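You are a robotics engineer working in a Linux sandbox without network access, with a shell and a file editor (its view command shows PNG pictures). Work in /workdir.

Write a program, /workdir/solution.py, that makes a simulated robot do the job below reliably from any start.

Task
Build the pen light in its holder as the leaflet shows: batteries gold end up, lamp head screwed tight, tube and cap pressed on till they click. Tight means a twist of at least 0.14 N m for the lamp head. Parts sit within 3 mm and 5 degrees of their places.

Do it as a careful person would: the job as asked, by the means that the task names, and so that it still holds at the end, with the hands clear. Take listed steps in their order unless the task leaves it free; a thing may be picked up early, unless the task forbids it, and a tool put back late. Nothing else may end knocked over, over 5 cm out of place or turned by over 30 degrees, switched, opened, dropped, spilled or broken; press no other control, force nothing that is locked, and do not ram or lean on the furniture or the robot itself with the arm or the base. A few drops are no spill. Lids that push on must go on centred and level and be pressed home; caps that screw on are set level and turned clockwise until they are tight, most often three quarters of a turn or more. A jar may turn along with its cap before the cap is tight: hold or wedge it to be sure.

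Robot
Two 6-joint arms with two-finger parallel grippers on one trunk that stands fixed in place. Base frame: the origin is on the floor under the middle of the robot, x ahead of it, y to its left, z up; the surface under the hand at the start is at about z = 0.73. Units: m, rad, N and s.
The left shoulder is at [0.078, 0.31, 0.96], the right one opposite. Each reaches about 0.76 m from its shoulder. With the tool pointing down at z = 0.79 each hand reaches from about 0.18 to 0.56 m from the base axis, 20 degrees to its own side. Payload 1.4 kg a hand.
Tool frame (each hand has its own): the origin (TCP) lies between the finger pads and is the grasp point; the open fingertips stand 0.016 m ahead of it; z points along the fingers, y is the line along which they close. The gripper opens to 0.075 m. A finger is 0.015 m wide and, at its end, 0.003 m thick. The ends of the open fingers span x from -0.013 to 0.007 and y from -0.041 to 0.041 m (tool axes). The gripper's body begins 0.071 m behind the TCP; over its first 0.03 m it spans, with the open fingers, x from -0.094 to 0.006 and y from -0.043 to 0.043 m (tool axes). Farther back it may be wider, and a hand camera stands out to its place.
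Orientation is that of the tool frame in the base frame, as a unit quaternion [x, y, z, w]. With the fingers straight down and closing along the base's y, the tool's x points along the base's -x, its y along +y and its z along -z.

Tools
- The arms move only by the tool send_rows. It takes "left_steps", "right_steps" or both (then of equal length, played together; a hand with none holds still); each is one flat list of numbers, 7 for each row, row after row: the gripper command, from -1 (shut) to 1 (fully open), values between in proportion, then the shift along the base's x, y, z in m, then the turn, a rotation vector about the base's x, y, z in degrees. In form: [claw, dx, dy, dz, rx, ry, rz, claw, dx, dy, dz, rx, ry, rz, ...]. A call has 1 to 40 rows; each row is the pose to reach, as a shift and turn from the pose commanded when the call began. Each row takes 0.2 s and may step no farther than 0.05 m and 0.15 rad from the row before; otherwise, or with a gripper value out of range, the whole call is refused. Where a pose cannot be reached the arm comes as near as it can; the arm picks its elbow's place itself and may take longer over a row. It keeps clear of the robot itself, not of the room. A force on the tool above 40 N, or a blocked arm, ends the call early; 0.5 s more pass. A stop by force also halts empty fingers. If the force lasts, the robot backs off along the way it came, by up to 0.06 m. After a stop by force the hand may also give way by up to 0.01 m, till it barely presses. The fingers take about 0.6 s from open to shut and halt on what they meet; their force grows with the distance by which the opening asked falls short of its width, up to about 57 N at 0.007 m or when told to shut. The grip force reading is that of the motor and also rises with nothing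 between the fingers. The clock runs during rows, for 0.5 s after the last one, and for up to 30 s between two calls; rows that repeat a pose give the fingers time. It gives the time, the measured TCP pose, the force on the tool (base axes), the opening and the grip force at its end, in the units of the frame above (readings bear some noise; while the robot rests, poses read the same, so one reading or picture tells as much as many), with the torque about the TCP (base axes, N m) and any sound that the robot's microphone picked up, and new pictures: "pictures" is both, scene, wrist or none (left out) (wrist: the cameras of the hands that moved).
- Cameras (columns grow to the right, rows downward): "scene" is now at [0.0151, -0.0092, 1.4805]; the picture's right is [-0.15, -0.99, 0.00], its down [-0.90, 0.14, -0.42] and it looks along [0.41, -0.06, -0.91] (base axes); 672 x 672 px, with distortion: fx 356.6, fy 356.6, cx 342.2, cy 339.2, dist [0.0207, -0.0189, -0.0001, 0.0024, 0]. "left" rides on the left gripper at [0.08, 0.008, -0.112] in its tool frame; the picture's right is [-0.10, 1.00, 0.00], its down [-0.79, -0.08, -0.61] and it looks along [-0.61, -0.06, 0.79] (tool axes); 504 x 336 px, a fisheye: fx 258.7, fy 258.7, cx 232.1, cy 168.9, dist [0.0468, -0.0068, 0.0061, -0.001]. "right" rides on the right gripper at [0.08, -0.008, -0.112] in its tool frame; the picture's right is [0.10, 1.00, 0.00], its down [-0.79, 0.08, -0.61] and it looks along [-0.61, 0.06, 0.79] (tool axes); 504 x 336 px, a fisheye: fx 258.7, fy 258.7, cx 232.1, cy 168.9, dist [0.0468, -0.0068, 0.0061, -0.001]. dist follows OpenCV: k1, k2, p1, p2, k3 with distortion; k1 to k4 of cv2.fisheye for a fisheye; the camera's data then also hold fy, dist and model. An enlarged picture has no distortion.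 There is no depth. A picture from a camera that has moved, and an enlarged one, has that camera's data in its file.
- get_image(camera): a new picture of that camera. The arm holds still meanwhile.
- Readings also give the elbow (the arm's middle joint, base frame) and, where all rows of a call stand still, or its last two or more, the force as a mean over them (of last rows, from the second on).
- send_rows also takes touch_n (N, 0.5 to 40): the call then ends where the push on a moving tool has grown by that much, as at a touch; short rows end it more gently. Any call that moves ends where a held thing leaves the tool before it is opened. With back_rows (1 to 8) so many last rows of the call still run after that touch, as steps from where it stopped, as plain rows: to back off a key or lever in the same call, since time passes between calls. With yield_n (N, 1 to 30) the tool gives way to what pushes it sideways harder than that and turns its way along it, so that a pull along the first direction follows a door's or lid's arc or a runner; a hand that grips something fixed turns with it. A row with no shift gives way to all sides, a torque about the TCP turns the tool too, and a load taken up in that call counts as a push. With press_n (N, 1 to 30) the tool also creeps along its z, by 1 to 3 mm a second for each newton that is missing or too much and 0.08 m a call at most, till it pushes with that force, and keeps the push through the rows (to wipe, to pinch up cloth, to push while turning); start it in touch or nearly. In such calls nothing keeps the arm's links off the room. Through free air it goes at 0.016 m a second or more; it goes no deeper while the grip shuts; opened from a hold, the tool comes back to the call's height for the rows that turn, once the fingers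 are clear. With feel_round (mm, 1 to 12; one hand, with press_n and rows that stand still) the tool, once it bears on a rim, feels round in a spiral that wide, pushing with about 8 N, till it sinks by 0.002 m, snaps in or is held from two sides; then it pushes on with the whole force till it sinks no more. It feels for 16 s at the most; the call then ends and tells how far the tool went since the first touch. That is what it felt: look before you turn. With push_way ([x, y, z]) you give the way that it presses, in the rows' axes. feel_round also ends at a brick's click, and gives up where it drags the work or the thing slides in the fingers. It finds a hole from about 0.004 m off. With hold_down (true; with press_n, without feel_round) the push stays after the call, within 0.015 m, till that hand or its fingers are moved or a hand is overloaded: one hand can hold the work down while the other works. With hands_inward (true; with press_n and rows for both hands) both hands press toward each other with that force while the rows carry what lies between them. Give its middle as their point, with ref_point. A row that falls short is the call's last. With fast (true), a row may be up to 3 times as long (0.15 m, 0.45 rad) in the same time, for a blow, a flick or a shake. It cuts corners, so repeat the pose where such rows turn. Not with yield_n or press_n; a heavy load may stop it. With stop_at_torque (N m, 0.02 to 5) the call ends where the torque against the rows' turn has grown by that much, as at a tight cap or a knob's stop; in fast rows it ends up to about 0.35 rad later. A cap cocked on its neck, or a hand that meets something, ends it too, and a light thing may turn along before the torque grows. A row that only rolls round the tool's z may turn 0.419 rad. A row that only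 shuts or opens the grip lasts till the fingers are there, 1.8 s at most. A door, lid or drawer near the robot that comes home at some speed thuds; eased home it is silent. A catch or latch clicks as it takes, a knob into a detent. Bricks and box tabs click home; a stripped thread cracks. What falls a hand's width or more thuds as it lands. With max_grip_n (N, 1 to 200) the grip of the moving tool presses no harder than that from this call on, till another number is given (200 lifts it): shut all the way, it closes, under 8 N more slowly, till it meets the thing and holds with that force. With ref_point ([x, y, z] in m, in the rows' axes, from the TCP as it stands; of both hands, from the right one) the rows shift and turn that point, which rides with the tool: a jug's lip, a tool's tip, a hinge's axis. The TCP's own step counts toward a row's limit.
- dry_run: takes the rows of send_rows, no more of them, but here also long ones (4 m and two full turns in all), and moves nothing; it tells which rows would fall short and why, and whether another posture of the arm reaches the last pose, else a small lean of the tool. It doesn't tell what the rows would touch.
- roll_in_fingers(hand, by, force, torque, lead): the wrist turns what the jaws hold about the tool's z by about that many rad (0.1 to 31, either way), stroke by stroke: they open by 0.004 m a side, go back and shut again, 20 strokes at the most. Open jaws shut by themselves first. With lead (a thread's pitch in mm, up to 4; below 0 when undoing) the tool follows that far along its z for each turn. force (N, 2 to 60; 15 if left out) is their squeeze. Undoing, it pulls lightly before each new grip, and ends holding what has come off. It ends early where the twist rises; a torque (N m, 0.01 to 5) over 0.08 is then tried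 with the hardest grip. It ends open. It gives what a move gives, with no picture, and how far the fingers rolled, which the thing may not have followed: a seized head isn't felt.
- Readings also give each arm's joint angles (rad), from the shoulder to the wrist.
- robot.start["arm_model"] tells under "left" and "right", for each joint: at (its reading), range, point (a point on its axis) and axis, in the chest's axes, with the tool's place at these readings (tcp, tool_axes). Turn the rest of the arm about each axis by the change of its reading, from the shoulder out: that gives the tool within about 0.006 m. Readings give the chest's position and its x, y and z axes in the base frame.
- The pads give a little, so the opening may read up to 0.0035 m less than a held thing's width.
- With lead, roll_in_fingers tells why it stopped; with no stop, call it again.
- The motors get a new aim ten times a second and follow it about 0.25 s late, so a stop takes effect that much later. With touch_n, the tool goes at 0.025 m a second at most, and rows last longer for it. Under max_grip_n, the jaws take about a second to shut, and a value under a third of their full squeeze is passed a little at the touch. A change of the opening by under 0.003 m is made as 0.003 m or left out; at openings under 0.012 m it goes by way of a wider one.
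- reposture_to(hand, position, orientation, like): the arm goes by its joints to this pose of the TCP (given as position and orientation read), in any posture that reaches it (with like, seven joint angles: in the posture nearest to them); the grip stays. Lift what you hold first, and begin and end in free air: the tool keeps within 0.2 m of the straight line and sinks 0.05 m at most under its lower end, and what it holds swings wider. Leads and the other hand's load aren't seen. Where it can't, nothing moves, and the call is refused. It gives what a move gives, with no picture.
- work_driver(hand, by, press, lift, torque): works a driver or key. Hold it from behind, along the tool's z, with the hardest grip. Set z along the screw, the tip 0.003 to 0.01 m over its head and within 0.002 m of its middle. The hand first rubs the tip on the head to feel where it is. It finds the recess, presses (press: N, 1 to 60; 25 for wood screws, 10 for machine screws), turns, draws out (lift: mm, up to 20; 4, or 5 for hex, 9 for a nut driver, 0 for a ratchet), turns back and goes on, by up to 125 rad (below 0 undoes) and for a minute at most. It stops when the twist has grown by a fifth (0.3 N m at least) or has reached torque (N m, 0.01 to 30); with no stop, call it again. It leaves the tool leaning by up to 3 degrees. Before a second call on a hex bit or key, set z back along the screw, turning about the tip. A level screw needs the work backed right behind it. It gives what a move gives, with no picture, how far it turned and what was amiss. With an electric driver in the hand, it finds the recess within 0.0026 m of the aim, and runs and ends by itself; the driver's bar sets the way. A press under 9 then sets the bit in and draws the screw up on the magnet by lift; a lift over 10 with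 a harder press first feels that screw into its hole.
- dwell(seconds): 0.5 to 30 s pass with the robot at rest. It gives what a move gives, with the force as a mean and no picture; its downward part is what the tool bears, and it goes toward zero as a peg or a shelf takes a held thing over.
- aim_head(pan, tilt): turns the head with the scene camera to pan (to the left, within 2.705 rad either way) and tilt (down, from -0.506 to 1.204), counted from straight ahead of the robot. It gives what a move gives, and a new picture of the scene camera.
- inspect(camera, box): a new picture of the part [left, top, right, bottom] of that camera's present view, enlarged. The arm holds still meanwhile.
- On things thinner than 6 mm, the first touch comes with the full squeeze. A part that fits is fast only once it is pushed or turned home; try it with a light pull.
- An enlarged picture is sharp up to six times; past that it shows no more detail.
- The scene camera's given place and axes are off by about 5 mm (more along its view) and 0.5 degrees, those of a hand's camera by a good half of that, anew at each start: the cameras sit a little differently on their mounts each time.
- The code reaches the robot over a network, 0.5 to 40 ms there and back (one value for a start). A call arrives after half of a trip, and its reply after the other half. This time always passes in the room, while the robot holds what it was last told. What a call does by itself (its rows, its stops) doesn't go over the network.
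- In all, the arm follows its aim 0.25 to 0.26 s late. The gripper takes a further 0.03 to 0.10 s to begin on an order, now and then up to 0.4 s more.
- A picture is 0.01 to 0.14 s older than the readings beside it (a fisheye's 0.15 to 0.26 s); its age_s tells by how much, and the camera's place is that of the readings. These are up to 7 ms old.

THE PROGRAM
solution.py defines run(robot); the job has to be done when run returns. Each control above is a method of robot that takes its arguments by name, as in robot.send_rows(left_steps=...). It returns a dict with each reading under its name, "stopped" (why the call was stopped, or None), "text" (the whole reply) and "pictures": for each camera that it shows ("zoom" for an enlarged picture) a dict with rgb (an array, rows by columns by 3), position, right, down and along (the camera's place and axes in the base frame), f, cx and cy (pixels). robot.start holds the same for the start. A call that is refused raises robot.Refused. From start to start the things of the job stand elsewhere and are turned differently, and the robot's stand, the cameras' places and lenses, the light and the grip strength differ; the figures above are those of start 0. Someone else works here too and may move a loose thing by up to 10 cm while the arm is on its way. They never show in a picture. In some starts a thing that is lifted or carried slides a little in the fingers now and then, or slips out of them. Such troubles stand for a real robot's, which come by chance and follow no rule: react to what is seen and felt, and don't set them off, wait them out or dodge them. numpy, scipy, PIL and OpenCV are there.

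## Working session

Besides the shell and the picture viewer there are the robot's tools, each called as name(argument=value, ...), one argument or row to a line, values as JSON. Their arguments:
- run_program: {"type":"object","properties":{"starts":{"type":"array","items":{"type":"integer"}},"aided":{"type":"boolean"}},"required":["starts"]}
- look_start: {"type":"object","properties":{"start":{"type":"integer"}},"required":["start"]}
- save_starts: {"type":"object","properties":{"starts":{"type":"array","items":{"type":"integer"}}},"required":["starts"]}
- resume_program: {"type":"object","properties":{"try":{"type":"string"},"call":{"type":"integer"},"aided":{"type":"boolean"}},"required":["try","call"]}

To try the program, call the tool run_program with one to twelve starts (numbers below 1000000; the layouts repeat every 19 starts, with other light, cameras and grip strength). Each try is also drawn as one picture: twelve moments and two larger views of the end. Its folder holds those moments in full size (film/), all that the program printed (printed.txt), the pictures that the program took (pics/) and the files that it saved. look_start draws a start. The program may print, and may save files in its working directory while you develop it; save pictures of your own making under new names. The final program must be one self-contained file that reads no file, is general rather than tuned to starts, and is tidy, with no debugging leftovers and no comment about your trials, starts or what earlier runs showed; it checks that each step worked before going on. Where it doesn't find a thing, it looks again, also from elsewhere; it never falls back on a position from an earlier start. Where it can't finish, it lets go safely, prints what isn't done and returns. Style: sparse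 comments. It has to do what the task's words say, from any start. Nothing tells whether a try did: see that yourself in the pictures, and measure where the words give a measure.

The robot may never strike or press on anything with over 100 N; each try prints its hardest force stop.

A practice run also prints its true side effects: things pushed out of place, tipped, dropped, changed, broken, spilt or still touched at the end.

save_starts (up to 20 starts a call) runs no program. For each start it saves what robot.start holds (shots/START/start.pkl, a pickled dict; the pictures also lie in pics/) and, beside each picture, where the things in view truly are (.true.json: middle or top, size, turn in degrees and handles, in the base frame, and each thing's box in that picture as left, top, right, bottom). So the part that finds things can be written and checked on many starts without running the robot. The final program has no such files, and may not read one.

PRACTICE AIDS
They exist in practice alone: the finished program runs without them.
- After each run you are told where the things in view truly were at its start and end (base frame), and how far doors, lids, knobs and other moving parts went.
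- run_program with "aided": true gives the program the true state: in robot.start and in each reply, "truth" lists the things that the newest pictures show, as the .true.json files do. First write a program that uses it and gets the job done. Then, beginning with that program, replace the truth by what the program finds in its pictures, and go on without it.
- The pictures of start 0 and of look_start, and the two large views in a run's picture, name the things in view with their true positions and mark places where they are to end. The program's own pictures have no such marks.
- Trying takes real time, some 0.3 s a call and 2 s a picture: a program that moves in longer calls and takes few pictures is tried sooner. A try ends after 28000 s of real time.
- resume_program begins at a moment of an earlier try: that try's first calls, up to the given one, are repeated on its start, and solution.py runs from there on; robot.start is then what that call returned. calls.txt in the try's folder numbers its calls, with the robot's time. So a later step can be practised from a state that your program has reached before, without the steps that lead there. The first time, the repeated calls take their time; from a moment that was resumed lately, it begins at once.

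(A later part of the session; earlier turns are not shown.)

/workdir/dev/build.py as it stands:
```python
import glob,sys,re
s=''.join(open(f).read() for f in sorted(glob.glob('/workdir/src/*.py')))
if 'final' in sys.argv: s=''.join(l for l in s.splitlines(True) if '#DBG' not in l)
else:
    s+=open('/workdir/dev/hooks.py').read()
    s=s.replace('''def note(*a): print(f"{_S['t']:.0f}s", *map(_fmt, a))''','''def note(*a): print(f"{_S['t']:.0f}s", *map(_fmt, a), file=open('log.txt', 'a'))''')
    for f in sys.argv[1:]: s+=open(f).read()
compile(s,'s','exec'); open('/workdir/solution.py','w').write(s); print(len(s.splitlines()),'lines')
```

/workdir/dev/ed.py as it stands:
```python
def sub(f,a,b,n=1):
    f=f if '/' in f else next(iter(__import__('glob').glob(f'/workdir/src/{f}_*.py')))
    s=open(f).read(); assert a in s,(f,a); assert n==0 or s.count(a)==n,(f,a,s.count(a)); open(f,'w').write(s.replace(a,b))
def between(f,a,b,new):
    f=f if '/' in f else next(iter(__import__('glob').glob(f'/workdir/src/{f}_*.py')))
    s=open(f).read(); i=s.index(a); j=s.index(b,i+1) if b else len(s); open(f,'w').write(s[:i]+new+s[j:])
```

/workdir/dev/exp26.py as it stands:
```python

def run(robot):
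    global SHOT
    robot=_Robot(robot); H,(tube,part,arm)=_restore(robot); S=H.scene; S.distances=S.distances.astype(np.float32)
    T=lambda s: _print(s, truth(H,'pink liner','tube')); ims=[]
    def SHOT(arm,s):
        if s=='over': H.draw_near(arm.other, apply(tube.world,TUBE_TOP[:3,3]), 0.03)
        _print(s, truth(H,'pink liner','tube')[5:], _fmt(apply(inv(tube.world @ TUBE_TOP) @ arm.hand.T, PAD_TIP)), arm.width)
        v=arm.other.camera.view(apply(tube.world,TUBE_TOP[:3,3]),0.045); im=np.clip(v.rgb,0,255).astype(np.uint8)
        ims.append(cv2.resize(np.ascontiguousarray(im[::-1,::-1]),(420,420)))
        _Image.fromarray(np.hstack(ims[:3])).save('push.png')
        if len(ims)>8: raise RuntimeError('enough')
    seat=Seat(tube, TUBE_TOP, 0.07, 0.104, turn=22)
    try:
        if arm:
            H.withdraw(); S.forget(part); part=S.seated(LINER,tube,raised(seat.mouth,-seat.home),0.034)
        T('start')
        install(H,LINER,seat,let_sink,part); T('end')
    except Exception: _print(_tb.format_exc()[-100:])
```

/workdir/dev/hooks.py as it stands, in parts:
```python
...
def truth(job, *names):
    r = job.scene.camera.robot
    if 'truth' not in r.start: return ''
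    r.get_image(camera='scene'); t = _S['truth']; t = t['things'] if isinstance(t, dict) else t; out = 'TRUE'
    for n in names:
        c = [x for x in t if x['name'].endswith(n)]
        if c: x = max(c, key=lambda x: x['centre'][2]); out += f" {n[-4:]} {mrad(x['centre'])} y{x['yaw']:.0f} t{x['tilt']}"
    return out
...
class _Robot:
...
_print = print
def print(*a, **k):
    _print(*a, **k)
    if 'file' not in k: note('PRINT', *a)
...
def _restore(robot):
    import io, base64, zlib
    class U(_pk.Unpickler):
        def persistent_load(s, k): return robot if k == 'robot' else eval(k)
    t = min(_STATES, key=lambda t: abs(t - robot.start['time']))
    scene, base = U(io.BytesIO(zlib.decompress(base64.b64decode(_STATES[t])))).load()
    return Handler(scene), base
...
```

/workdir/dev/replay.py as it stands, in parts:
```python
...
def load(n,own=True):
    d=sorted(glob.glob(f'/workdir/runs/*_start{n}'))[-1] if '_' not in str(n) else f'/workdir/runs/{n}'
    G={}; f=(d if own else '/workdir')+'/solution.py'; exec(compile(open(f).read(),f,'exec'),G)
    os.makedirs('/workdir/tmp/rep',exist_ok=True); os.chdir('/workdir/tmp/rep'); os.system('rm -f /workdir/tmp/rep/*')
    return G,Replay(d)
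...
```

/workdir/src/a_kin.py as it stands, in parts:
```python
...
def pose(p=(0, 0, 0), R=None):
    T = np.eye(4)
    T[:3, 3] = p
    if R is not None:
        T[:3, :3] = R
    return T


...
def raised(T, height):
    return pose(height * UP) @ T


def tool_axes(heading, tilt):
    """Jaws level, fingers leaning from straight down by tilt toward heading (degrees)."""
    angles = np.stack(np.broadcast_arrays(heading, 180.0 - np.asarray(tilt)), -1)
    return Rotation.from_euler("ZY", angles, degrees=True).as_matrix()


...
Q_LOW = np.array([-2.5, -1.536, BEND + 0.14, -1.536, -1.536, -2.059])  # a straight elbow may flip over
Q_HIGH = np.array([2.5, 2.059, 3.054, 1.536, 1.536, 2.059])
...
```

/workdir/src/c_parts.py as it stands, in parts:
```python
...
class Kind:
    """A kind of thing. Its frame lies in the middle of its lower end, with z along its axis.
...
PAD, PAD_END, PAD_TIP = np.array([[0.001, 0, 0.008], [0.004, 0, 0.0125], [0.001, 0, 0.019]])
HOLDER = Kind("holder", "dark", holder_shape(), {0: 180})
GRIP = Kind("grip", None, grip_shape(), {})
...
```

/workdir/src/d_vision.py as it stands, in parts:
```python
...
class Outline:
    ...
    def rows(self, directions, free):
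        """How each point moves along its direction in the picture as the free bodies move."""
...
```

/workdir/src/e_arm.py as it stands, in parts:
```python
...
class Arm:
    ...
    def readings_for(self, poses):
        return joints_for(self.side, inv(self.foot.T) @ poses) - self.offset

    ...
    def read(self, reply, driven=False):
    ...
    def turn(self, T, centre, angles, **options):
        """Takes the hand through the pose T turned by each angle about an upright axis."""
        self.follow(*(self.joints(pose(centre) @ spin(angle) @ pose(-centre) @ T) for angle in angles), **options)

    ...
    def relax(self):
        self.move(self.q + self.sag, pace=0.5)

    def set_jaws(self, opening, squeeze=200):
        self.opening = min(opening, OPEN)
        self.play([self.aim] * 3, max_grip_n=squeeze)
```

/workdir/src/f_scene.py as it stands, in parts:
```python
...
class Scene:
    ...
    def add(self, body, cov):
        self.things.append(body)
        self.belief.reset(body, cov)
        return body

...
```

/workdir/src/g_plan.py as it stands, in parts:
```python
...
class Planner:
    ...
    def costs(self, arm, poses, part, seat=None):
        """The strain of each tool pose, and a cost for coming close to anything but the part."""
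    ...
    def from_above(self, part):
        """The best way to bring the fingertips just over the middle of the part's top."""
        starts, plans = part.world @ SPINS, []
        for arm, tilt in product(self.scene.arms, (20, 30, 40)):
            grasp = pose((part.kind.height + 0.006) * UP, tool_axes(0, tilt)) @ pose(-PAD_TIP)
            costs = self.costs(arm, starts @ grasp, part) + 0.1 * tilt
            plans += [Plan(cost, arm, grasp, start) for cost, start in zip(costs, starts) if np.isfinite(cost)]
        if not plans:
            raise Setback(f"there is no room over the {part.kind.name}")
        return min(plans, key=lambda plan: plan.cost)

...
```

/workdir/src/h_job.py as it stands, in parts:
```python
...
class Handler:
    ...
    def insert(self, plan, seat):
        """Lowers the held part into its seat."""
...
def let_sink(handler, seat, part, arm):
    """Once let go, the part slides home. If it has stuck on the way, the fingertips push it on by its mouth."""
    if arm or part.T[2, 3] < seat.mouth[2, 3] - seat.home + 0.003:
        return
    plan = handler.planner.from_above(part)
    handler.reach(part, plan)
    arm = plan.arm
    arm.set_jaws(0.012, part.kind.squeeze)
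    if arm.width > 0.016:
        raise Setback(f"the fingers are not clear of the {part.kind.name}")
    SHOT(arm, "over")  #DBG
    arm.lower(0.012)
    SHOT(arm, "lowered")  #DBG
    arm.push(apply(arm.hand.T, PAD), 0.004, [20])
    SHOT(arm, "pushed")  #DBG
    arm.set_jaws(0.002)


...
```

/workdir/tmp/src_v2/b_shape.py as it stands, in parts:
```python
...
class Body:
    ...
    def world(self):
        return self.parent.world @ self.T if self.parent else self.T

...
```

resume_program(
  try="084_start77",
  call=1000,
  aided=true,
)

```text
start 77: the program ran to its end; ended at 2217 s after 70 calls; force stops 0; side effects: none; picture: runs/098_start77/film.png
truly, at the start (base frame, m): slim battery middle [0.383, 0.116, 0.757], turned -73.0 degrees; slim battery middle [0.394, 0.077, 0.757], turned -73.0 degrees; slim battery middle [0.406, 0.039, 0.757], turned -73.0 degrees; pink liner middle [0.563, -0.323, 0.78], turned 175.0 degrees; lamp head middle [0.523, 0.13, 0.748], turned -32.0 degrees; clear tube middle [0.548, -0.12, 0.747], turned -70.0 degrees; end cap middle [0.399, -0.115, 0.739], turned -66.0 degrees; battery block middle [0.394, 0.077, 0.739], turned -73.0 degrees; pen light grip middle [0.535, 0.0, 0.777], turned -90.0 degrees; blue liner middle [0.49, -0.23, 0.79], turned -90.0 degrees; small parcel middle [0.575, -0.48, 0.76], turned 7.0 degrees; small parcel middle [0.555, 0.47, 0.76], turned -6.0 degrees; peg block middle [0.535, -0.23, 0.744], turned -90.0 degrees
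truly, at the end (base frame, m): pink liner middle [0.535, 0.0, 0.893], turned -142.0 degrees; lamp head middle [0.535, 0.0, 0.827], turned -45.0 degrees; clear tube middle [0.535, 0.0, 0.889], turned 19.0 degrees; end cap middle [0.321, -0.083, 0.739], turned -39.0 degrees; blue liner middle [0.49, -0.23, 0.79], turned -90.0 degrees; small parcel middle [0.555, 0.47, 0.76], turned -6.0 degrees; small parcel middle [0.575, -0.48, 0.76], turned 7.0 degrees; peg block middle [0.535, -0.23, 0.744], turned -90.0 degrees; battery block middle [0.396, 0.077, 0.739], turned -73.0 degrees
start TRUE iner [536, 0, 900] y-141 t1 tube [535, 0, 889] y19 t0
over iner [536, 0, 900] y-141 t1 tube [535, 0, 889] y19 t0 [-1.7 1.9 11.7] 0.0111
lowered iner [535, 0, 900] y-141 t1 tube [535, 0, 889] y19 t0 [2.4 -0.6 0.1] 0.0108
pushed iner [536, 0, 893] y-141 t1 tube [535, 0, 889] y19 t0 [5.4 -2.5 -10.0] 0.0108
over iner [535, 0, 893] y-141 t1 tube [535, 0, 889] y19 t0 [-1.7 1.1 7.1] 0.0123
lowered iner [534, 0, 893] y-141 t1 tube [534, 0, 889] y19 t0 [-1.1 1.4 -4.4] 0.0123
pushed iner [536, 1, 893] y-142 t1 tube [536, 1, 889] y19 t0 [3.9 4.5 -8.8] 0.0117
end TRUE iner [535, 0, 893] y-142 t1 tube [535, 0, 889] y19 t0
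```

```bash
cd /workdir && python3 - <<'E'
import json,glob
P=set()
for f in glob.glob('shots/*/pics/*scene.true.json')+glob.glob('shots/*/*scene.true.json'):
    t=json.load(open(f)); t=t['things'] if isinstance(t,dict) else t
    for x in t:
        if 'grip' in x['name']: P.add(tuple(round(v,3) for v in x['centre'][:2]))
print(sorted(P))
E
cat > tmp/q.py <<'E'
import sys; sys.path.insert(0,'/workdir')
import numpy as np, solution as s
class R: 
    start={'time':2085}
    class Refused(Exception): pass
H,(tube,part,arm)=s._restore(R()); H.scene.distances=H.scene.distances.astype(np.float32)
starts=part.world@s.SPINS
for arm in H.scene.arms:
    print(arm.side, np.degrees(arm.offset).round(1))
    for tilt in (10,15,20,25,30,35,40):
        g=s.pose((part.kind.height+0.006)*s.UP,s.tool_axes(0,tilt))@s.pose(-s.PAD_TIP)
        c=H.planner.costs(arm,starts@g,part); k=c.argmin()
        print(tilt, c.min().round(1), arm.readings_for(starts[k]@g).round(2), arm.readings_for(s.raised(starts[k]@g,0.035)).round(2))
print(s.Q_LOW.round(2), s.Q_HIGH.round(2), s.STRETCHED)
E
cd tmp && python3 q.py
```

```text
[(0.535, -0.15), (0.535, -0.1), (0.535, -0.05), (0.535, 0.0), (0.535, 0.05), (0.585, -0.05), (0.585, 0.0), (0.635, 0.0)]
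left [ 0.1  0.2  0.2 -4.9 -0.7 -3. ]
10 inf [-0.54   nan   nan   nan  0.09 -0.48] [-0.54   nan   nan   nan  0.09 -0.48]
15 inf [-0.55   nan   nan   nan  0.13 -0.49] [-0.55   nan   nan   nan  0.13 -0.49]
20 inf [-0.57   nan   nan   nan  0.18 -0.49] [-0.57   nan   nan   nan  0.18 -0.49]
25 inf [-0.58   nan   nan   nan  0.23 -0.5 ] [-0.58   nan   nan   nan  0.23 -0.5 ]
30 inf [-0.6    nan   nan   nan  0.29 -0.49] [-0.6    nan   nan   nan  0.29 -0.49]
35 inf [-0.62   nan   nan   nan  0.34 -0.48] [-0.62   nan   nan   nan  0.34 -0.48]
40 0.0 [-0.55  0.72  1.01  0.78  0.02  0.02] [-0.55  0.75  0.81  0.95  0.02  0.02]
right [-0.1  0.1 -0.1 -1.6  0.5 -0.7]
10 inf [ 0.56   nan   nan   nan -0.12  0.56] [ 0.56   nan   nan   nan -0.12  0.56]
15 inf [ 0.57   nan   nan   nan -0.16  0.56] [ 0.57   nan   nan   nan -0.16  0.56]
20 inf [ 0.59   nan   nan   nan -0.21  0.56] [ 0.59   nan   nan   nan -0.21  0.56]
25 inf [ 0.61   nan   nan   nan -0.26  0.56] [ 0.61   nan   nan   nan -0.26  0.56]
30 inf [ 0.62   nan   nan   nan -0.32  0.56] [ 0.62   nan   nan   nan -0.32  0.56]
35 inf [ 0.64  1.07  0.29  1.3  -0.37  0.55] [ 0.64   nan   nan   nan -0.37  0.55]
40 0.0 [ 0.56  0.69  1.04  0.75  0.03 -0.06] [ 0.56  0.73  0.84  0.92  0.03 -0.06]
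[-2.5  -1.54  0.38 -1.54 -1.54 -2.06] [2.5  2.06 3.05 1.54 1.54 2.06] 0.690171007860173
```

```bash
cd /workdir && cat > tmp/e.py <<'E'
exec(open('dev/ed.py').read())
sub('h','arm.set_jaws(0.012, part.kind.squeeze)','arm.set_jaws(0.017, part.kind.squeeze)')
sub('h','arm.width > 0.016','arm.width > 0.021')
sub('h','''    SHOT(arm, "lowered")  #DBG
''','''    arm.turn(arm.hand.T, part.middle, 15 * np.sin(np.linspace(0, 2 * np.pi, 25)), force=5)
    SHOT(arm, "turned")  #DBG
''')
sub('g','(20, 30, 40)','range(20, 70, 5)')
sub('g','0.1 * tilt','0.3 * tilt')
E
python3 tmp/e.py; python3 dev/build.py tmp/state_*_let_sink?.py dev/exp26.py
```

```text
1996 lines
```

resume_program(
  try="084_start77",
  call=1000,
  aided=true,
)

```text
start 77: the program ran to its end; ended at 2237 s after 77 calls; force stops 0; side effects: none; picture: runs/099_start77/film.png
truly, at the start (base frame, m): slim battery middle [0.383, 0.116, 0.757], turned -73.0 degrees; slim battery middle [0.394, 0.077, 0.757], turned -73.0 degrees; slim battery middle [0.406, 0.039, 0.757], turned -73.0 degrees; pink liner middle [0.563, -0.323, 0.78], turned 175.0 degrees; lamp head middle [0.523, 0.13, 0.748], turned -32.0 degrees; clear tube middle [0.548, -0.12, 0.747], turned -70.0 degrees; end cap middle [0.399, -0.115, 0.739], turned -66.0 degrees; battery block middle [0.394, 0.077, 0.739], turned -73.0 degrees; pen light grip middle [0.535, 0.0, 0.777], turned -90.0 degrees; blue liner middle [0.49, -0.23, 0.79], turned -90.0 degrees; small parcel middle [0.575, -0.48, 0.76], turned 7.0 degrees; small parcel middle [0.555, 0.47, 0.76], turned -6.0 degrees; peg block middle [0.535, -0.23, 0.744], turned -90.0 degrees
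truly, at the end (base frame, m): pink liner middle [0.534, -0.001, 0.89], turned -137.0 degrees; lamp head middle [0.535, 0.0, 0.827], turned -45.0 degrees; clear tube middle [0.535, 0.0, 0.889], turned 19.0 degrees; end cap middle [0.321, -0.083, 0.739], turned -39.0 degrees; blue liner middle [0.49, -0.23, 0.79], turned -90.0 degrees; small parcel middle [0.555, 0.47, 0.76], turned -6.0 degrees; small parcel middle [0.575, -0.48, 0.76], turned 7.0 degrees; peg block middle [0.535, -0.23, 0.744], turned -90.0 degrees; battery block middle [0.396, 0.077, 0.739], turned -73.0 degrees
start TRUE iner [536, 0, 900] y-141 t1 tube [535, 0, 889] y19 t0
over iner [536, 0, 900] y-141 t1 tube [535, 0, 889] y19 t0 [-0.8 1.4 10.7] 0.018
turned iner [537, 0, 900] y-141 t1 tube [536, 0, 889] y19 t1 [4.3 1.8 7.1] 0.018
pushed iner [540, 0, 895] y-142 t2 tube [539, 0, 889] y19 t2 [9.2 1.3 1.8] 0.018
over iner [535, 0, 895] y-141 t1 tube [535, 0, 889] y19 t0 [0.5 0.2 4.9] 0.0174
turned iner [536, -1, 895] y-142 t1 tube [536, 0, 889] y19 t0 [-1.2 -0.5 0.1] 0.0171
pushed iner [536, -2, 890] y-139 t1 tube [535, -1, 889] y19 t0 [0.4 -4.3 -3.7] 0.0174
end TRUE iner [534, -1, 890] y-137 t0 tube [535, 0, 889] y19 t0
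```

View /workdir/runs/099_start77/push.png

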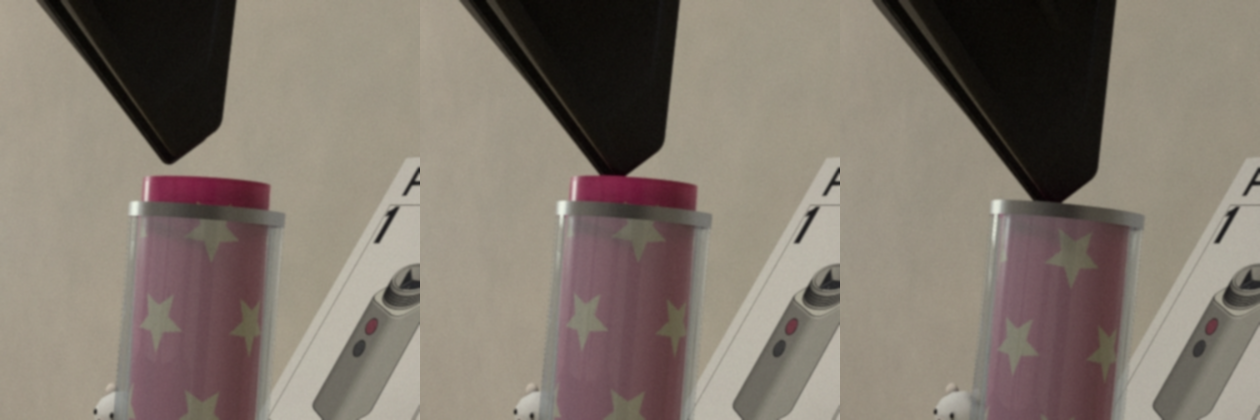

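```bash
cd /workdir && cat > tmp/e.py <<'E'
exec(open('dev/ed.py').read())
sub('c','''HOLDER = Kind(''','''FINGERTIP = np.array([0.0075, 0, 0.016])  # the corner that is lowest when the tool leans ahead
HOLDER = Kind(''')
sub('g','pose(-PAD_TIP)','pose(-FINGERTIP)')
sub('h','force=5)','force=10)')
E
python3 tmp/e.py; sed -i 's/PAD_TIP/FINGERTIP/' dev/exp26.py; python3 dev/build.py tmp/state_*_let_sink?.py dev/exp26.py
```

```text
1997 lines
```

resume_program(
  try="084_start77",
  call=1000,
  aided=true,
)

```text
start 77: the program ran to its end; ended at 2308 s after 113 calls; force stops 0; side effects: pen tube is still touched; pen liner pink is still touched; picture: runs/100_start77/film.png
truly, at the start (base frame, m): slim battery middle [0.383, 0.116, 0.757], turned -73.0 degrees; slim battery middle [0.394, 0.077, 0.757], turned -73.0 degrees; slim battery middle [0.406, 0.039, 0.757], turned -73.0 degrees; pink liner middle [0.563, -0.323, 0.78], turned 175.0 degrees; lamp head middle [0.523, 0.13, 0.748], turned -32.0 degrees; clear tube middle [0.548, -0.12, 0.747], turned -70.0 degrees; end cap middle [0.399, -0.115, 0.739], turned -66.0 degrees; battery block middle [0.394, 0.077, 0.739], turned -73.0 degrees; pen light grip middle [0.535, 0.0, 0.777], turned -90.0 degrees; blue liner middle [0.49, -0.23, 0.79], turned -90.0 degrees; small parcel middle [0.575, -0.48, 0.76], turned 7.0 degrees; small parcel middle [0.555, 0.47, 0.76], turned -6.0 degrees; peg block middle [0.535, -0.23, 0.744], turned -90.0 degrees
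truly, at the end (base frame, m): pink liner middle [0.537, 0.005, 0.893], turned -144.0 degrees; lamp head middle [0.536, 0.003, 0.828], turned -45.0 degrees; clear tube middle [0.537, 0.005, 0.889], turned 17.0 degrees; end cap middle [0.321, -0.083, 0.739], turned -39.0 degrees; pen light grip middle [0.536, 0.001, 0.778], turned -90.0 degrees; battery block middle [0.396, 0.077, 0.739], turned -73.0 degrees; leaflet middle [0.774, 0.053, 0.863], turned -97.0 degrees; blue liner middle [0.49, -0.23, 0.79], turned -90.0 degrees; peg block middle [0.535, -0.23, 0.744], turned -90.0 degrees; small parcel middle [0.555, 0.47, 0.76], turned -6.0 degrees
start TRUE iner [536, 0, 900] y-141 t1 tube [535, 0, 889] y19 t0
over iner [536, 0, 900] y-141 t1 tube [535, 0, 889] y19 t0 [-0.8 0.7 8.2] 0.0171
turned iner [536, 3, 901] y-141 t2 tube [535, 3, 889] y19 t1 [-0.2 4.0 2.9] 0.0171
pushed iner [538, 5, 900] y-142 t3 tube [537, 5, 889] y19 t2 [2.8 8.1 3.5] 0.0168
over iner [535, 0, 900] y-142 t1 tube [535, 0, 889] y19 t0 [1.2 1.5 13.2] 0.018
turned iner [536, 0, 899] y-143 t1 tube [535, 0, 889] y18 t0 [0.3 -1.8 -3.0] 0.0165
pushed iner [537, 2, 893] y-144 t2 tube [537, 2, 889] y17 t1 [3.7 0.3 -7.5] 0.0159
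over iner [535, 0, 893] y-144 t1 tube [535, 0, 889] y17 t0 [-1.2 0.5 2.0] 0.0186
turned iner [537, 4, 893] y-144 t3 tube [537, 4, 889] y17 t2 [1.5 6.7 -3.8] 0.0186
pushed iner [537, 5, 893] y-144 t3 tube [537, 5, 889] y17 t2 [5.2 9.9 -2.1] 0.0186
: raise RuntimeError('enough')
                   ^^^^^^^^^^^^^^^^^^^^^^^^^^^^
RuntimeError: enough
```

```bash
cd /workdir && cat > dev/an31.py <<'E'
import pickle,sys,glob,numpy as np
from scipy.spatial.transform import Rotation
w=lambda a:(a+15)%30-15
for d in sorted(sum([glob.glob(f'runs/{r}_start*') for r in sys.argv[1:]],[])):
    try: f=open(d+'/replies.pkl','rb')
    except OSError: continue
    st=pickle.load(f); last=dict(st); rows=[]; tubes=[]
    while True:
        try: name,k,r=pickle.load(f)
        except EOFError: break
        last.update({a:b for a,b in r.items() if a.startswith(('left_','right_','time'))})
        t=r.get('truth')
        if not t or name=='send_rows': continue
        t=t['things'] if isinstance(t,dict) else t
        L=[x for x in t if x['name']=='pink liner']; T=[x for x in t if x['name']=='clear tube']
        def heading(s):
            y=Rotation.from_quat(last[s+'_orientation']).as_matrix()[:,1]; return np.degrees(np.arctan2(y[1],y[0]))
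        if T and T[0]['centre'][2]>0.885:
            held=[s for s in('left','right') if 0.031<last[s+'_width']<0.036 and last[s+'_grasp_force']>4]
            if held: tubes.append(round(w(T[0]['yaw']-heading(held[0]))))
        if L and T and L[0]['centre'][2]>0.885 and np.hypot(*np.subtract(L[0]['centre'],T[0]['centre'])[:2])<0.01:
            held=[s for s in('left','right') if 0.025<last[s+'_width']<0.03 and last[s+'_grasp_force']>4]
            row=(round(L[0]['centre'][2]*1e3),round(w(L[0]['yaw']-T[0]['yaw'])),('h%d'%round(w(L[0]['yaw']-heading(held[0])))) if held else '')
            if row[0]<993 and (not rows or rows[-1]!=row): rows.append(row)
    print(d[5:],tubes[-1:], ' '.join(f'{a}:{b}{c}' for a,b,c in rows[-7:]))
E
python3 dev/an31.py 073 077 084
```

```text
073_start45 [-10] 983:9h0 960:9h1 938:9h1 924:8h0 890:0 890:1
073_start46 [8] 991:12h10 987:-2h11 966:-2h12 945:-3h11 924:-2h11 890:-2
073_start47 [-4] 991:-11h-9 988:3h-10 966:3h-10 946:3h-10 925:3h-10 890:0
073_start48 [-10] 986:0h7 965:0h7 950:0h7 927:0h7 890:0
073_start49 [-9] 890:-1 891:-1 890:-1 891:-1 890:-1 891:0 890:0
073_start50 [-7] 987:-2h-12 967:-2h-12 946:-2h-12 925:-2h-12 890:-2 891:-2 890:-1
073_start51 [2] 988:5h-5 992:5h-5 986:-10h-6 963:-10h-6 944:-9h-5 925:-9h-6 908:11
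073_start52 [7] 986:8h15 965:8h15 944:9h-15 928:9h-15 890:9 890:7
073_start53 [5] 986:0h-4 961:0h-5 941:0h-4 927:0h-4 890:3
073_start54 [-11] 988:-6h0 965:-7h-1 944:-7h-1 923:-7h-1 890:5 890:4
073_start55 [-15] 987:-6h-1 962:-6h-1 941:-7h-1 926:-7h-1 890:-7
073_start56 [-12] 987:-7h-6 963:-6h-5 943:-6h-5 927:-7h-5 890:0
077_start57 [-12] 992:-9h-1 991:14h-2 988:-1h-2 966:0h-2 943:0h-2 924:1h-1 890:3
077_start58 [-15] 992:-15h-5 989:1h-4 966:1h-4 944:0h-5 928:0h-4 890:1 890:0
077_start59 [10] 964:3h4 942:3h4 925:2h4 890:1 891:1 890:-1 890:0
077_start60 [10] 990:-14h14 990:3h-15 967:3h15 943:3h15 925:3h15 890:2 890:1
077_start61 [-4] 991:12h-12 985:-2h-12 965:-2h-13 942:-3h-13 925:-3h-13 890:-2
077_start62 [8] 992:-7h5 987:0h6 960:3h9 960:4h10 935:4h10 922:4h9 890:-1
077_start63 [10] 989:8h4 965:8h4 943:8h4 925:8h4 890:5 891:6 890:4
077_start64 [-15] 987:4h-2 965:4h-2 944:4h-2 926:4h-2 890:1 890:0
077_start65 [12] 991:13h13 982:0h14 967:0h15 949:0h14 928:0h14 890:1 890:2
077_start66 [-12] 991:12h-13 988:-3h-15 967:-4h15 947:-3h-15 926:-4h-14 890:-4 890:-2
077_start67 [-8] 986:-7h1 965:-7h1 964:-7h1 942:-7h1 924:-7h1 890:-7
077_start68 [-9] 986:-9h-2 965:-9h-2 945:-9h-2 926:-8h-2 890:-8
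084_start110 [7] 990:-1h9 991:-1h10 984:7h9 964:8h10 944:8h10 925:8h10 890:4
084_start69 [15] 890:1 891:0 890:0 891:0 890:0 891:0 890:0
084_start70 [-8] 991:-9h-6 985:-2h-5 963:-1h-5 940:-1h-5 926:-1h-5 890:-1 890:1
084_start72 [8] 988:-5h-5 968:-5h-5 947:-5h-5 927:-5h-5 890:-3 890:-1
084_start73 [-11] 989:8h9 991:8h9 986:-2h14 965:-2h15 943:-3h14 924:-3h14 890:2
084_start74 [-3] 991:-4h0 987:2h0 966:1h1 942:0h0 922:0h0 890:4 890:3
084_start75 [-7] 
084_start76 [-10] 991:-13h-4 986:2h-5 962:2h-5 945:1h-5 926:1h-5 890:1 890:2
084_start77 [15] 900:-12 900:-11 900:-11h-14 900:-12h4 900:-11h-2 900:-11h15 900:-12
084_start78 [-10] 985:-9h-2 959:-10h-2 934:-10h-2 924:-10h-2 890:-10 890:-8
084_start79 [15] 987:9h-15 963:9h15 939:10h-15 927:10h-15 890:2
084_start91 [3] 991:13h-8 991:-13h-9 985:-1h-10 963:-1h-10 939:0h-9 924:-1h-10 890:0
```

```bash
cd /workdir && sed -i 's/rows\[-7:\]/rows[-int(__import__("os").environ.get("N",7)):]/' dev/an31.py && N=100 python3 dev/an31.py 084 | grep start77 | cut -c1-300
cat > dev/exp27.py <<'E'

def run(robot):
    robot=_Robot(robot); H,(tube,part,arm)=_restore(robot); S=H.scene
    T=lambda s: _print(s, truth(H,'pink liner','tube')[5:], arm.width, arm.reply[arm.side+'_grasp_force'])
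    T('fed'); arm.relax(); T('relaxed')
    arm.set_jaws(0,4); T('4N')
    arm.set_jaws(0,1); T('1N')
    arm.set_jaws(arm.width+0.003,1); T('+3')
    arm.set_jaws(arm.width+0.018,1); T('+21')
E
python3 dev/build.py tmp/state_*_let_sink?.py dev/exp27.py
```

```text
084_start77 [15] 987:-9h-2 958:-10h-3 935:-10h-3 924:-9h-3 900:-10 900:-11 900:-11h12 901:-11 900:-10 900:-11 901:-10 900:-11h1 901:-11 900:-11h-6 900:-11h11 900:-11h0 901:-11h-8 900:-11 901:-11 900:-11 900:-12h10 901:-11 900:-11 901:-11 901:-11h0 900:-12h-10 901:-12 900:-12 900:-11 900:-11h-14 900:
1987 lines
```

resume_program(
  try="073_start51",
  call=578,
  aided=true,
)

```text
start 51: the program ran to its end; ended at 1226 s after 11 calls; force stops 0; side effects: none; picture: runs/101_start51/film.png
truly, at the start (base frame, m): slim battery middle [0.436, 0.072, 0.757], turned -73.0 degrees; slim battery middle [0.448, 0.034, 0.757], turned -73.0 degrees; slim battery middle [0.46, -0.004, 0.757], turned -73.0 degrees; pink liner middle [0.484, -0.267, 0.78], turned 175.0 degrees; lamp head middle [0.675, -0.002, 0.748], turned -102.0 degrees; clear tube middle [0.626, -0.22, 0.747], turned -153.0 degrees; end cap middle [0.463, -0.1, 0.739], turned 19.0 degrees; blue liner middle [0.49, -0.38, 0.79], turned -90.0 degrees; battery block middle [0.448, 0.034, 0.739], turned -73.0 degrees; peg block middle [0.535, -0.38, 0.744], turned -90.0 degrees; small parcel middle [0.575, -0.63, 0.76], turned 7.0 degrees; pen light grip middle [0.535, -0.15, 0.777], turned -90.0 degrees; small parcel middle [0.555, 0.32, 0.76], turned -6.0 degrees
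truly, at the end (base frame, m): pink liner middle [0.535, -0.15, 0.901], turned -172.0 degrees; lamp head middle [0.535, -0.15, 0.827], turned -119.0 degrees; clear tube middle [0.535, -0.15, 0.889], turned -131.0 degrees; end cap middle [0.366, 0.214, 0.739], turned 48.0 degrees; pen light grip middle [0.535, -0.15, 0.777], turned -90.0 degrees; battery block middle [0.448, 0.033, 0.739], turned -73.0 degrees; blue liner middle [0.49, -0.38, 0.79], turned -90.0 degrees; peg block middle [0.535, -0.38, 0.744], turned -90.0 degrees; leaflet middle [0.838, -0.053, 0.863], turned -89.0 degrees; small parcel middle [0.555, 0.32, 0.76], turned -6.0 degrees
fed iner [535, -150, 925] y-170 t1 tube [535, -150, 889] y-131 t0 0.0272 13.9
relaxed iner [535, -150, 925] y-170 t1 tube [535, -150, 889] y-131 t0 0.0272 13.2
4N iner [535, -150, 925] y-170 t1 tube [535, -150, 889] y-131 t0 0.0275 6.2
1N iner [535, -150, 925] y-170 t1 tube [535, -150, 889] y-131 t0 0.0275 5.1
+3 iner [535, -150, 901] y-172 t1 tube [535, -150, 889] y-131 t0 0.0305 0.0
+21 iner [535, -150, 901] y-172 t1 tube [535, -150, 889] y-131 t0 0.0485 0.1
```

```bash
cd /workdir && cat > tmp/e.py <<'E'
exec(open('dev/ed.py').read())
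sub('h','arm.set_jaws(0.017, part.kind.squeeze)','arm.set_jaws(0.0145, part.kind.squeeze)')
sub('h','arm.width > 0.021','arm.width > 0.019')
sub('h','''    arm.turn(arm.hand.T, part.middle, 15 * np.sin(np.linspace(0, 2 * np.pi, 25)), force=5)
    SHOT(arm, "turned")  #DBG
''','''    SHOT(arm, "lowered")  #DBG
''')
sub('h','0.004, [20])','0.004, [15, 25])')
E
python3 tmp/e.py; python3 dev/build.py tmp/state_*_let_sink?.py dev/exp26.py
```

```text
1997 linesTraceback (most recent call last):
  File "/workdir/tmp/e.py", line 4, in <module>
    sub('h','''    arm.turn(arm.hand.T, part.middle, 15 * np.sin(np.linspace(0, 2 * np.pi, 25)), force=5)
    ~~~^^^^^^^^^^^^^^^^^^^^^^^^^^^^^^^^^^^^^^^^^^^^^^^^^^^^^^^^^^^^^^^^^^^^^^^^^^^^^^^^^^^^^^^^^^^^^^^^^^
        SHOT(arm, "turned")  #DBG
        ^^^^^^^^^^^^^^^^^^^^^^^^^
    ''','''    SHOT(arm, "lowered")  #DBG
    ^^^^^^^^^^^^^^^^^^^^^^^^^^^^^^^^^^^^^
    ''')
    ^^^^
  File "<string>", line 3, in sub
AssertionError: ('/workdir/src/h_job.py', '    arm.turn(arm.hand.T, part.middle, 15 * np.sin(np.linspace(0, 2 * np.pi, 25)), force=5)\n    SHOT(arm, "turned")  #DBG\n')
```

resume_program(
  try="084_start77",
  call=1000,
  aided=true,
)

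```text
start 77: the program ran to its end; ended at 2163 s after 42 calls; force stops 0; side effects: none; picture: runs/102_start77/film.png
truly, at the start (base frame, m): slim battery middle [0.383, 0.116, 0.757], turned -73.0 degrees; slim battery middle [0.394, 0.077, 0.757], turned -73.0 degrees; slim battery middle [0.406, 0.039, 0.757], turned -73.0 degrees; pink liner middle [0.563, -0.323, 0.78], turned 175.0 degrees; lamp head middle [0.523, 0.13, 0.748], turned -32.0 degrees; clear tube middle [0.548, -0.12, 0.747], turned -70.0 degrees; end cap middle [0.399, -0.115, 0.739], turned -66.0 degrees; battery block middle [0.394, 0.077, 0.739], turned -73.0 degrees; pen light grip middle [0.535, 0.0, 0.777], turned -90.0 degrees; blue liner middle [0.49, -0.23, 0.79], turned -90.0 degrees; small parcel middle [0.575, -0.48, 0.76], turned 7.0 degrees; small parcel middle [0.555, 0.47, 0.76], turned -6.0 degrees; peg block middle [0.535, -0.23, 0.744], turned -90.0 degrees
truly, at the end (base frame, m): pink liner middle [0.536, 0.0, 0.89], turned -137.0 degrees; lamp head middle [0.535, 0.0, 0.827], turned -44.0 degrees; clear tube middle [0.535, 0.0, 0.889], turned 20.0 degrees; end cap middle [0.321, -0.083, 0.739], turned -39.0 degrees; blue liner middle [0.49, -0.23, 0.79], turned -90.0 degrees; small parcel middle [0.555, 0.47, 0.76], turned -6.0 degrees; small parcel middle [0.575, -0.48, 0.76], turned 7.0 degrees; peg block middle [0.535, -0.23, 0.744], turned -90.0 degrees; battery block middle [0.396, 0.077, 0.739], turned -73.0 degrees
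start TRUE iner [536, 0, 900] y-141 t1 tube [535, 0, 889] y19 t0
over iner [536, 0, 900] y-141 t1 tube [535, 0, 889] y19 t0 [-1.3 -0.1 9.9] 0.0141
turned iner [535, 0, 900] y-140 t1 tube [535, 0, 888] y20 t0 [-1.1 -2.3 -3.2] 0.0126
pushed iner [535, 0, 891] y-138 t1 tube [534, 0, 889] y20 t0 [-0.1 -3.0 -13.4] 0.012
end TRUE iner [536, 0, 890] y-137 t0 tube [535, 0, 889] y20 t0
```

resume_program(
  try="073_start51",
  call=578,
  aided=true,
)

```text
start 51: the program ran to its end; ended at 1300 s after 40 calls; force stops 0; side effects: none; picture: runs/103_start51/film.png
truly, at the start (base frame, m): slim battery middle [0.436, 0.072, 0.757], turned -73.0 degrees; slim battery middle [0.448, 0.034, 0.757], turned -73.0 degrees; slim battery middle [0.46, -0.004, 0.757], turned -73.0 degrees; pink liner middle [0.484, -0.267, 0.78], turned 175.0 degrees; lamp head middle [0.675, -0.002, 0.748], turned -102.0 degrees; clear tube middle [0.626, -0.22, 0.747], turned -153.0 degrees; end cap middle [0.463, -0.1, 0.739], turned 19.0 degrees; blue liner middle [0.49, -0.38, 0.79], turned -90.0 degrees; battery block middle [0.448, 0.034, 0.739], turned -73.0 degrees; peg block middle [0.535, -0.38, 0.744], turned -90.0 degrees; small parcel middle [0.575, -0.63, 0.76], turned 7.0 degrees; pen light grip middle [0.535, -0.15, 0.777], turned -90.0 degrees; small parcel middle [0.555, 0.32, 0.76], turned -6.0 degrees
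truly, at the end (base frame, m): pink liner middle [0.535, -0.15, 0.89], turned -171.0 degrees; lamp head middle [0.535, -0.15, 0.827], turned -119.0 degrees; clear tube middle [0.535, -0.15, 0.889], turned -128.0 degrees; end cap middle [0.366, 0.214, 0.739], turned 48.0 degrees; blue liner middle [0.49, -0.38, 0.79], turned -90.0 degrees; small parcel middle [0.555, 0.32, 0.76], turned -6.0 degrees; peg block middle [0.535, -0.38, 0.744], turned -90.0 degrees; pen light grip middle [0.535, -0.15, 0.777], turned -90.0 degrees
start TRUE iner [535, -150, 907] y-172 t1 tube [535, -150, 889] y-131 t0
over iner [535, -150, 907] y-172 t1 tube [535, -150, 889] y-131 t0 [0.8 1.2 19.1] 0.0155
turned iner [531, -150, 891] y-172 t2 tube [531, -150, 889] y-128 t2 [-9.7 -2.7 -14.7] 0.0115
pushed iner [532, -149, 891] y-171 t1 tube [533, -149, 889] y-128 t1 [-7.1 -1.9 -15.8] 0.0115
end TRUE iner [535, -150, 890] y-171 t0 tube [535, -150, 889] y-128 t0
```

```bash
cd /workdir && cat > tmp/e.py <<'E'
exec(open('dev/ed.py').read())
sub('h','''    arm.turn(arm.hand.T, part.middle, 15 * np.sin(np.linspace(0, 2 * np.pi, 25)), force=10)
    SHOT(arm, "turned")  #DBG
''','''    SHOT(arm, "lowered")  #DBG
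''')
sub('h','0.004, [20])','0.004, [15, 25])')
E
python3 tmp/e.py && python3 dev/build.py tmp/state_*_let_sink?.py dev/exp26.py
```

```text
1996 lines
```

resume_program(
  try="084_start77",
  call=1000,
  aided=true,
)

```text
start 77: the program ran to its end; ended at 2148 s after 33 calls; force stops 0; side effects: none; picture: runs/104_start77/film.png
truly, at the start (base frame, m): slim battery middle [0.383, 0.116, 0.757], turned -73.0 degrees; slim battery middle [0.394, 0.077, 0.757], turned -73.0 degrees; slim battery middle [0.406, 0.039, 0.757], turned -73.0 degrees; pink liner middle [0.563, -0.323, 0.78], turned 175.0 degrees; lamp head middle [0.523, 0.13, 0.748], turned -32.0 degrees; clear tube middle [0.548, -0.12, 0.747], turned -70.0 degrees; end cap middle [0.399, -0.115, 0.739], turned -66.0 degrees; battery block middle [0.394, 0.077, 0.739], turned -73.0 degrees; pen light grip middle [0.535, 0.0, 0.777], turned -90.0 degrees; blue liner middle [0.49, -0.23, 0.79], turned -90.0 degrees; small parcel middle [0.575, -0.48, 0.76], turned 7.0 degrees; small parcel middle [0.555, 0.47, 0.76], turned -6.0 degrees; peg block middle [0.535, -0.23, 0.744], turned -90.0 degrees
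truly, at the end (base frame, m): pink liner middle [0.535, 0.0, 0.891], turned -141.0 degrees; lamp head middle [0.535, 0.0, 0.827], turned -45.0 degrees; clear tube middle [0.535, 0.0, 0.889], turned 19.0 degrees; end cap middle [0.321, -0.083, 0.739], turned -39.0 degrees; blue liner middle [0.49, -0.23, 0.79], turned -90.0 degrees; small parcel middle [0.555, 0.47, 0.76], turned -6.0 degrees; small parcel middle [0.575, -0.48, 0.76], turned 7.0 degrees; peg block middle [0.535, -0.23, 0.744], turned -90.0 degrees; battery block middle [0.396, 0.077, 0.739], turned -73.0 degrees
start TRUE iner [536, 0, 900] y-141 t1 tube [535, 0, 889] y19 t0
over iner [536, 0, 900] y-141 t1 tube [535, 0, 889] y19 t0 [-1.6 0.1 11.8] 0.015
lowered iner [536, 1, 900] y-141 t1 tube [536, 1, 889] y20 t0 [-0.2 0.9 -1.3] 0.0141
pushed iner [536, 1, 891] y-141 t1 tube [536, 1, 889] y19 t0 [-0.2 0.8 -11.1] 0.0141
end TRUE iner [535, 0, 891] y-141 t1 tube [535, 0, 889] y19 t0
```

resume_program(
  try="073_start51",
  call=578,
  aided=true,
)

```text
start 51: the program ran to its end; ended at 1304 s after 43 calls; force stops 0; side effects: none; picture: runs/105_start51/film.png
truly, at the start (base frame, m): slim battery middle [0.436, 0.072, 0.757], turned -73.0 degrees; slim battery middle [0.448, 0.034, 0.757], turned -73.0 degrees; slim battery middle [0.46, -0.004, 0.757], turned -73.0 degrees; pink liner middle [0.484, -0.267, 0.78], turned 175.0 degrees; lamp head middle [0.675, -0.002, 0.748], turned -102.0 degrees; clear tube middle [0.626, -0.22, 0.747], turned -153.0 degrees; end cap middle [0.463, -0.1, 0.739], turned 19.0 degrees; blue liner middle [0.49, -0.38, 0.79], turned -90.0 degrees; battery block middle [0.448, 0.034, 0.739], turned -73.0 degrees; peg block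 middle [0.535, -0.38, 0.744], turned -90.0 degrees; small parcel middle [0.575, -0.63, 0.76], turned 7.0 degrees; pen light grip middle [0.535, -0.15, 0.777], turned -90.0 degrees; small parcel middle [0.555, 0.32, 0.76], turned -6.0 degrees
truly, at the end (base frame, m): pink liner middle [0.535, -0.15, 0.891], turned -174.0 degrees; lamp head middle [0.535, -0.15, 0.827], turned -119.0 degrees; clear tube middle [0.535, -0.15, 0.889], turned -131.0 degrees; end cap middle [0.366, 0.214, 0.739], turned 48.0 degrees; blue liner middle [0.49, -0.38, 0.79], turned -90.0 degrees; small parcel middle [0.555, 0.32, 0.76], turned -6.0 degrees; peg block middle [0.535, -0.38, 0.744], turned -90.0 degrees; pen light grip middle [0.535, -0.15, 0.777], turned -90.0 degrees
start TRUE iner [535, -150, 908] y-172 t1 tube [535, -150, 889] y-131 t0
over iner [535, -150, 908] y-172 t1 tube [535, -150, 889] y-131 t0 [-0.1 1.2 16.2] 0.0155
lowered iner [538, -148, 908] y-172 t2 tube [537, -149, 889] y-132 t1 [3.7 2.3 9.0] 0.0152
pushed iner [539, -149, 891] y-174 t3 tube [539, -150, 889] y-131 t2 [2.4 0.2 -9.3] 0.0145
end TRUE iner [535, -150, 891] y-174 t1 tube [535, -150, 889] y-131 t0
```

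```bash
cd /workdir && sed -i '/SHOT(/d' src/h_job.py && python3 dev/build.py final && cp solution.py tmp/final_v2.py && python3 dev/build.py && df -h /workdir | tail -1
```

```text
1868 lines
1968 lines
/dev/vda        252G   12G   70G  15% /
```

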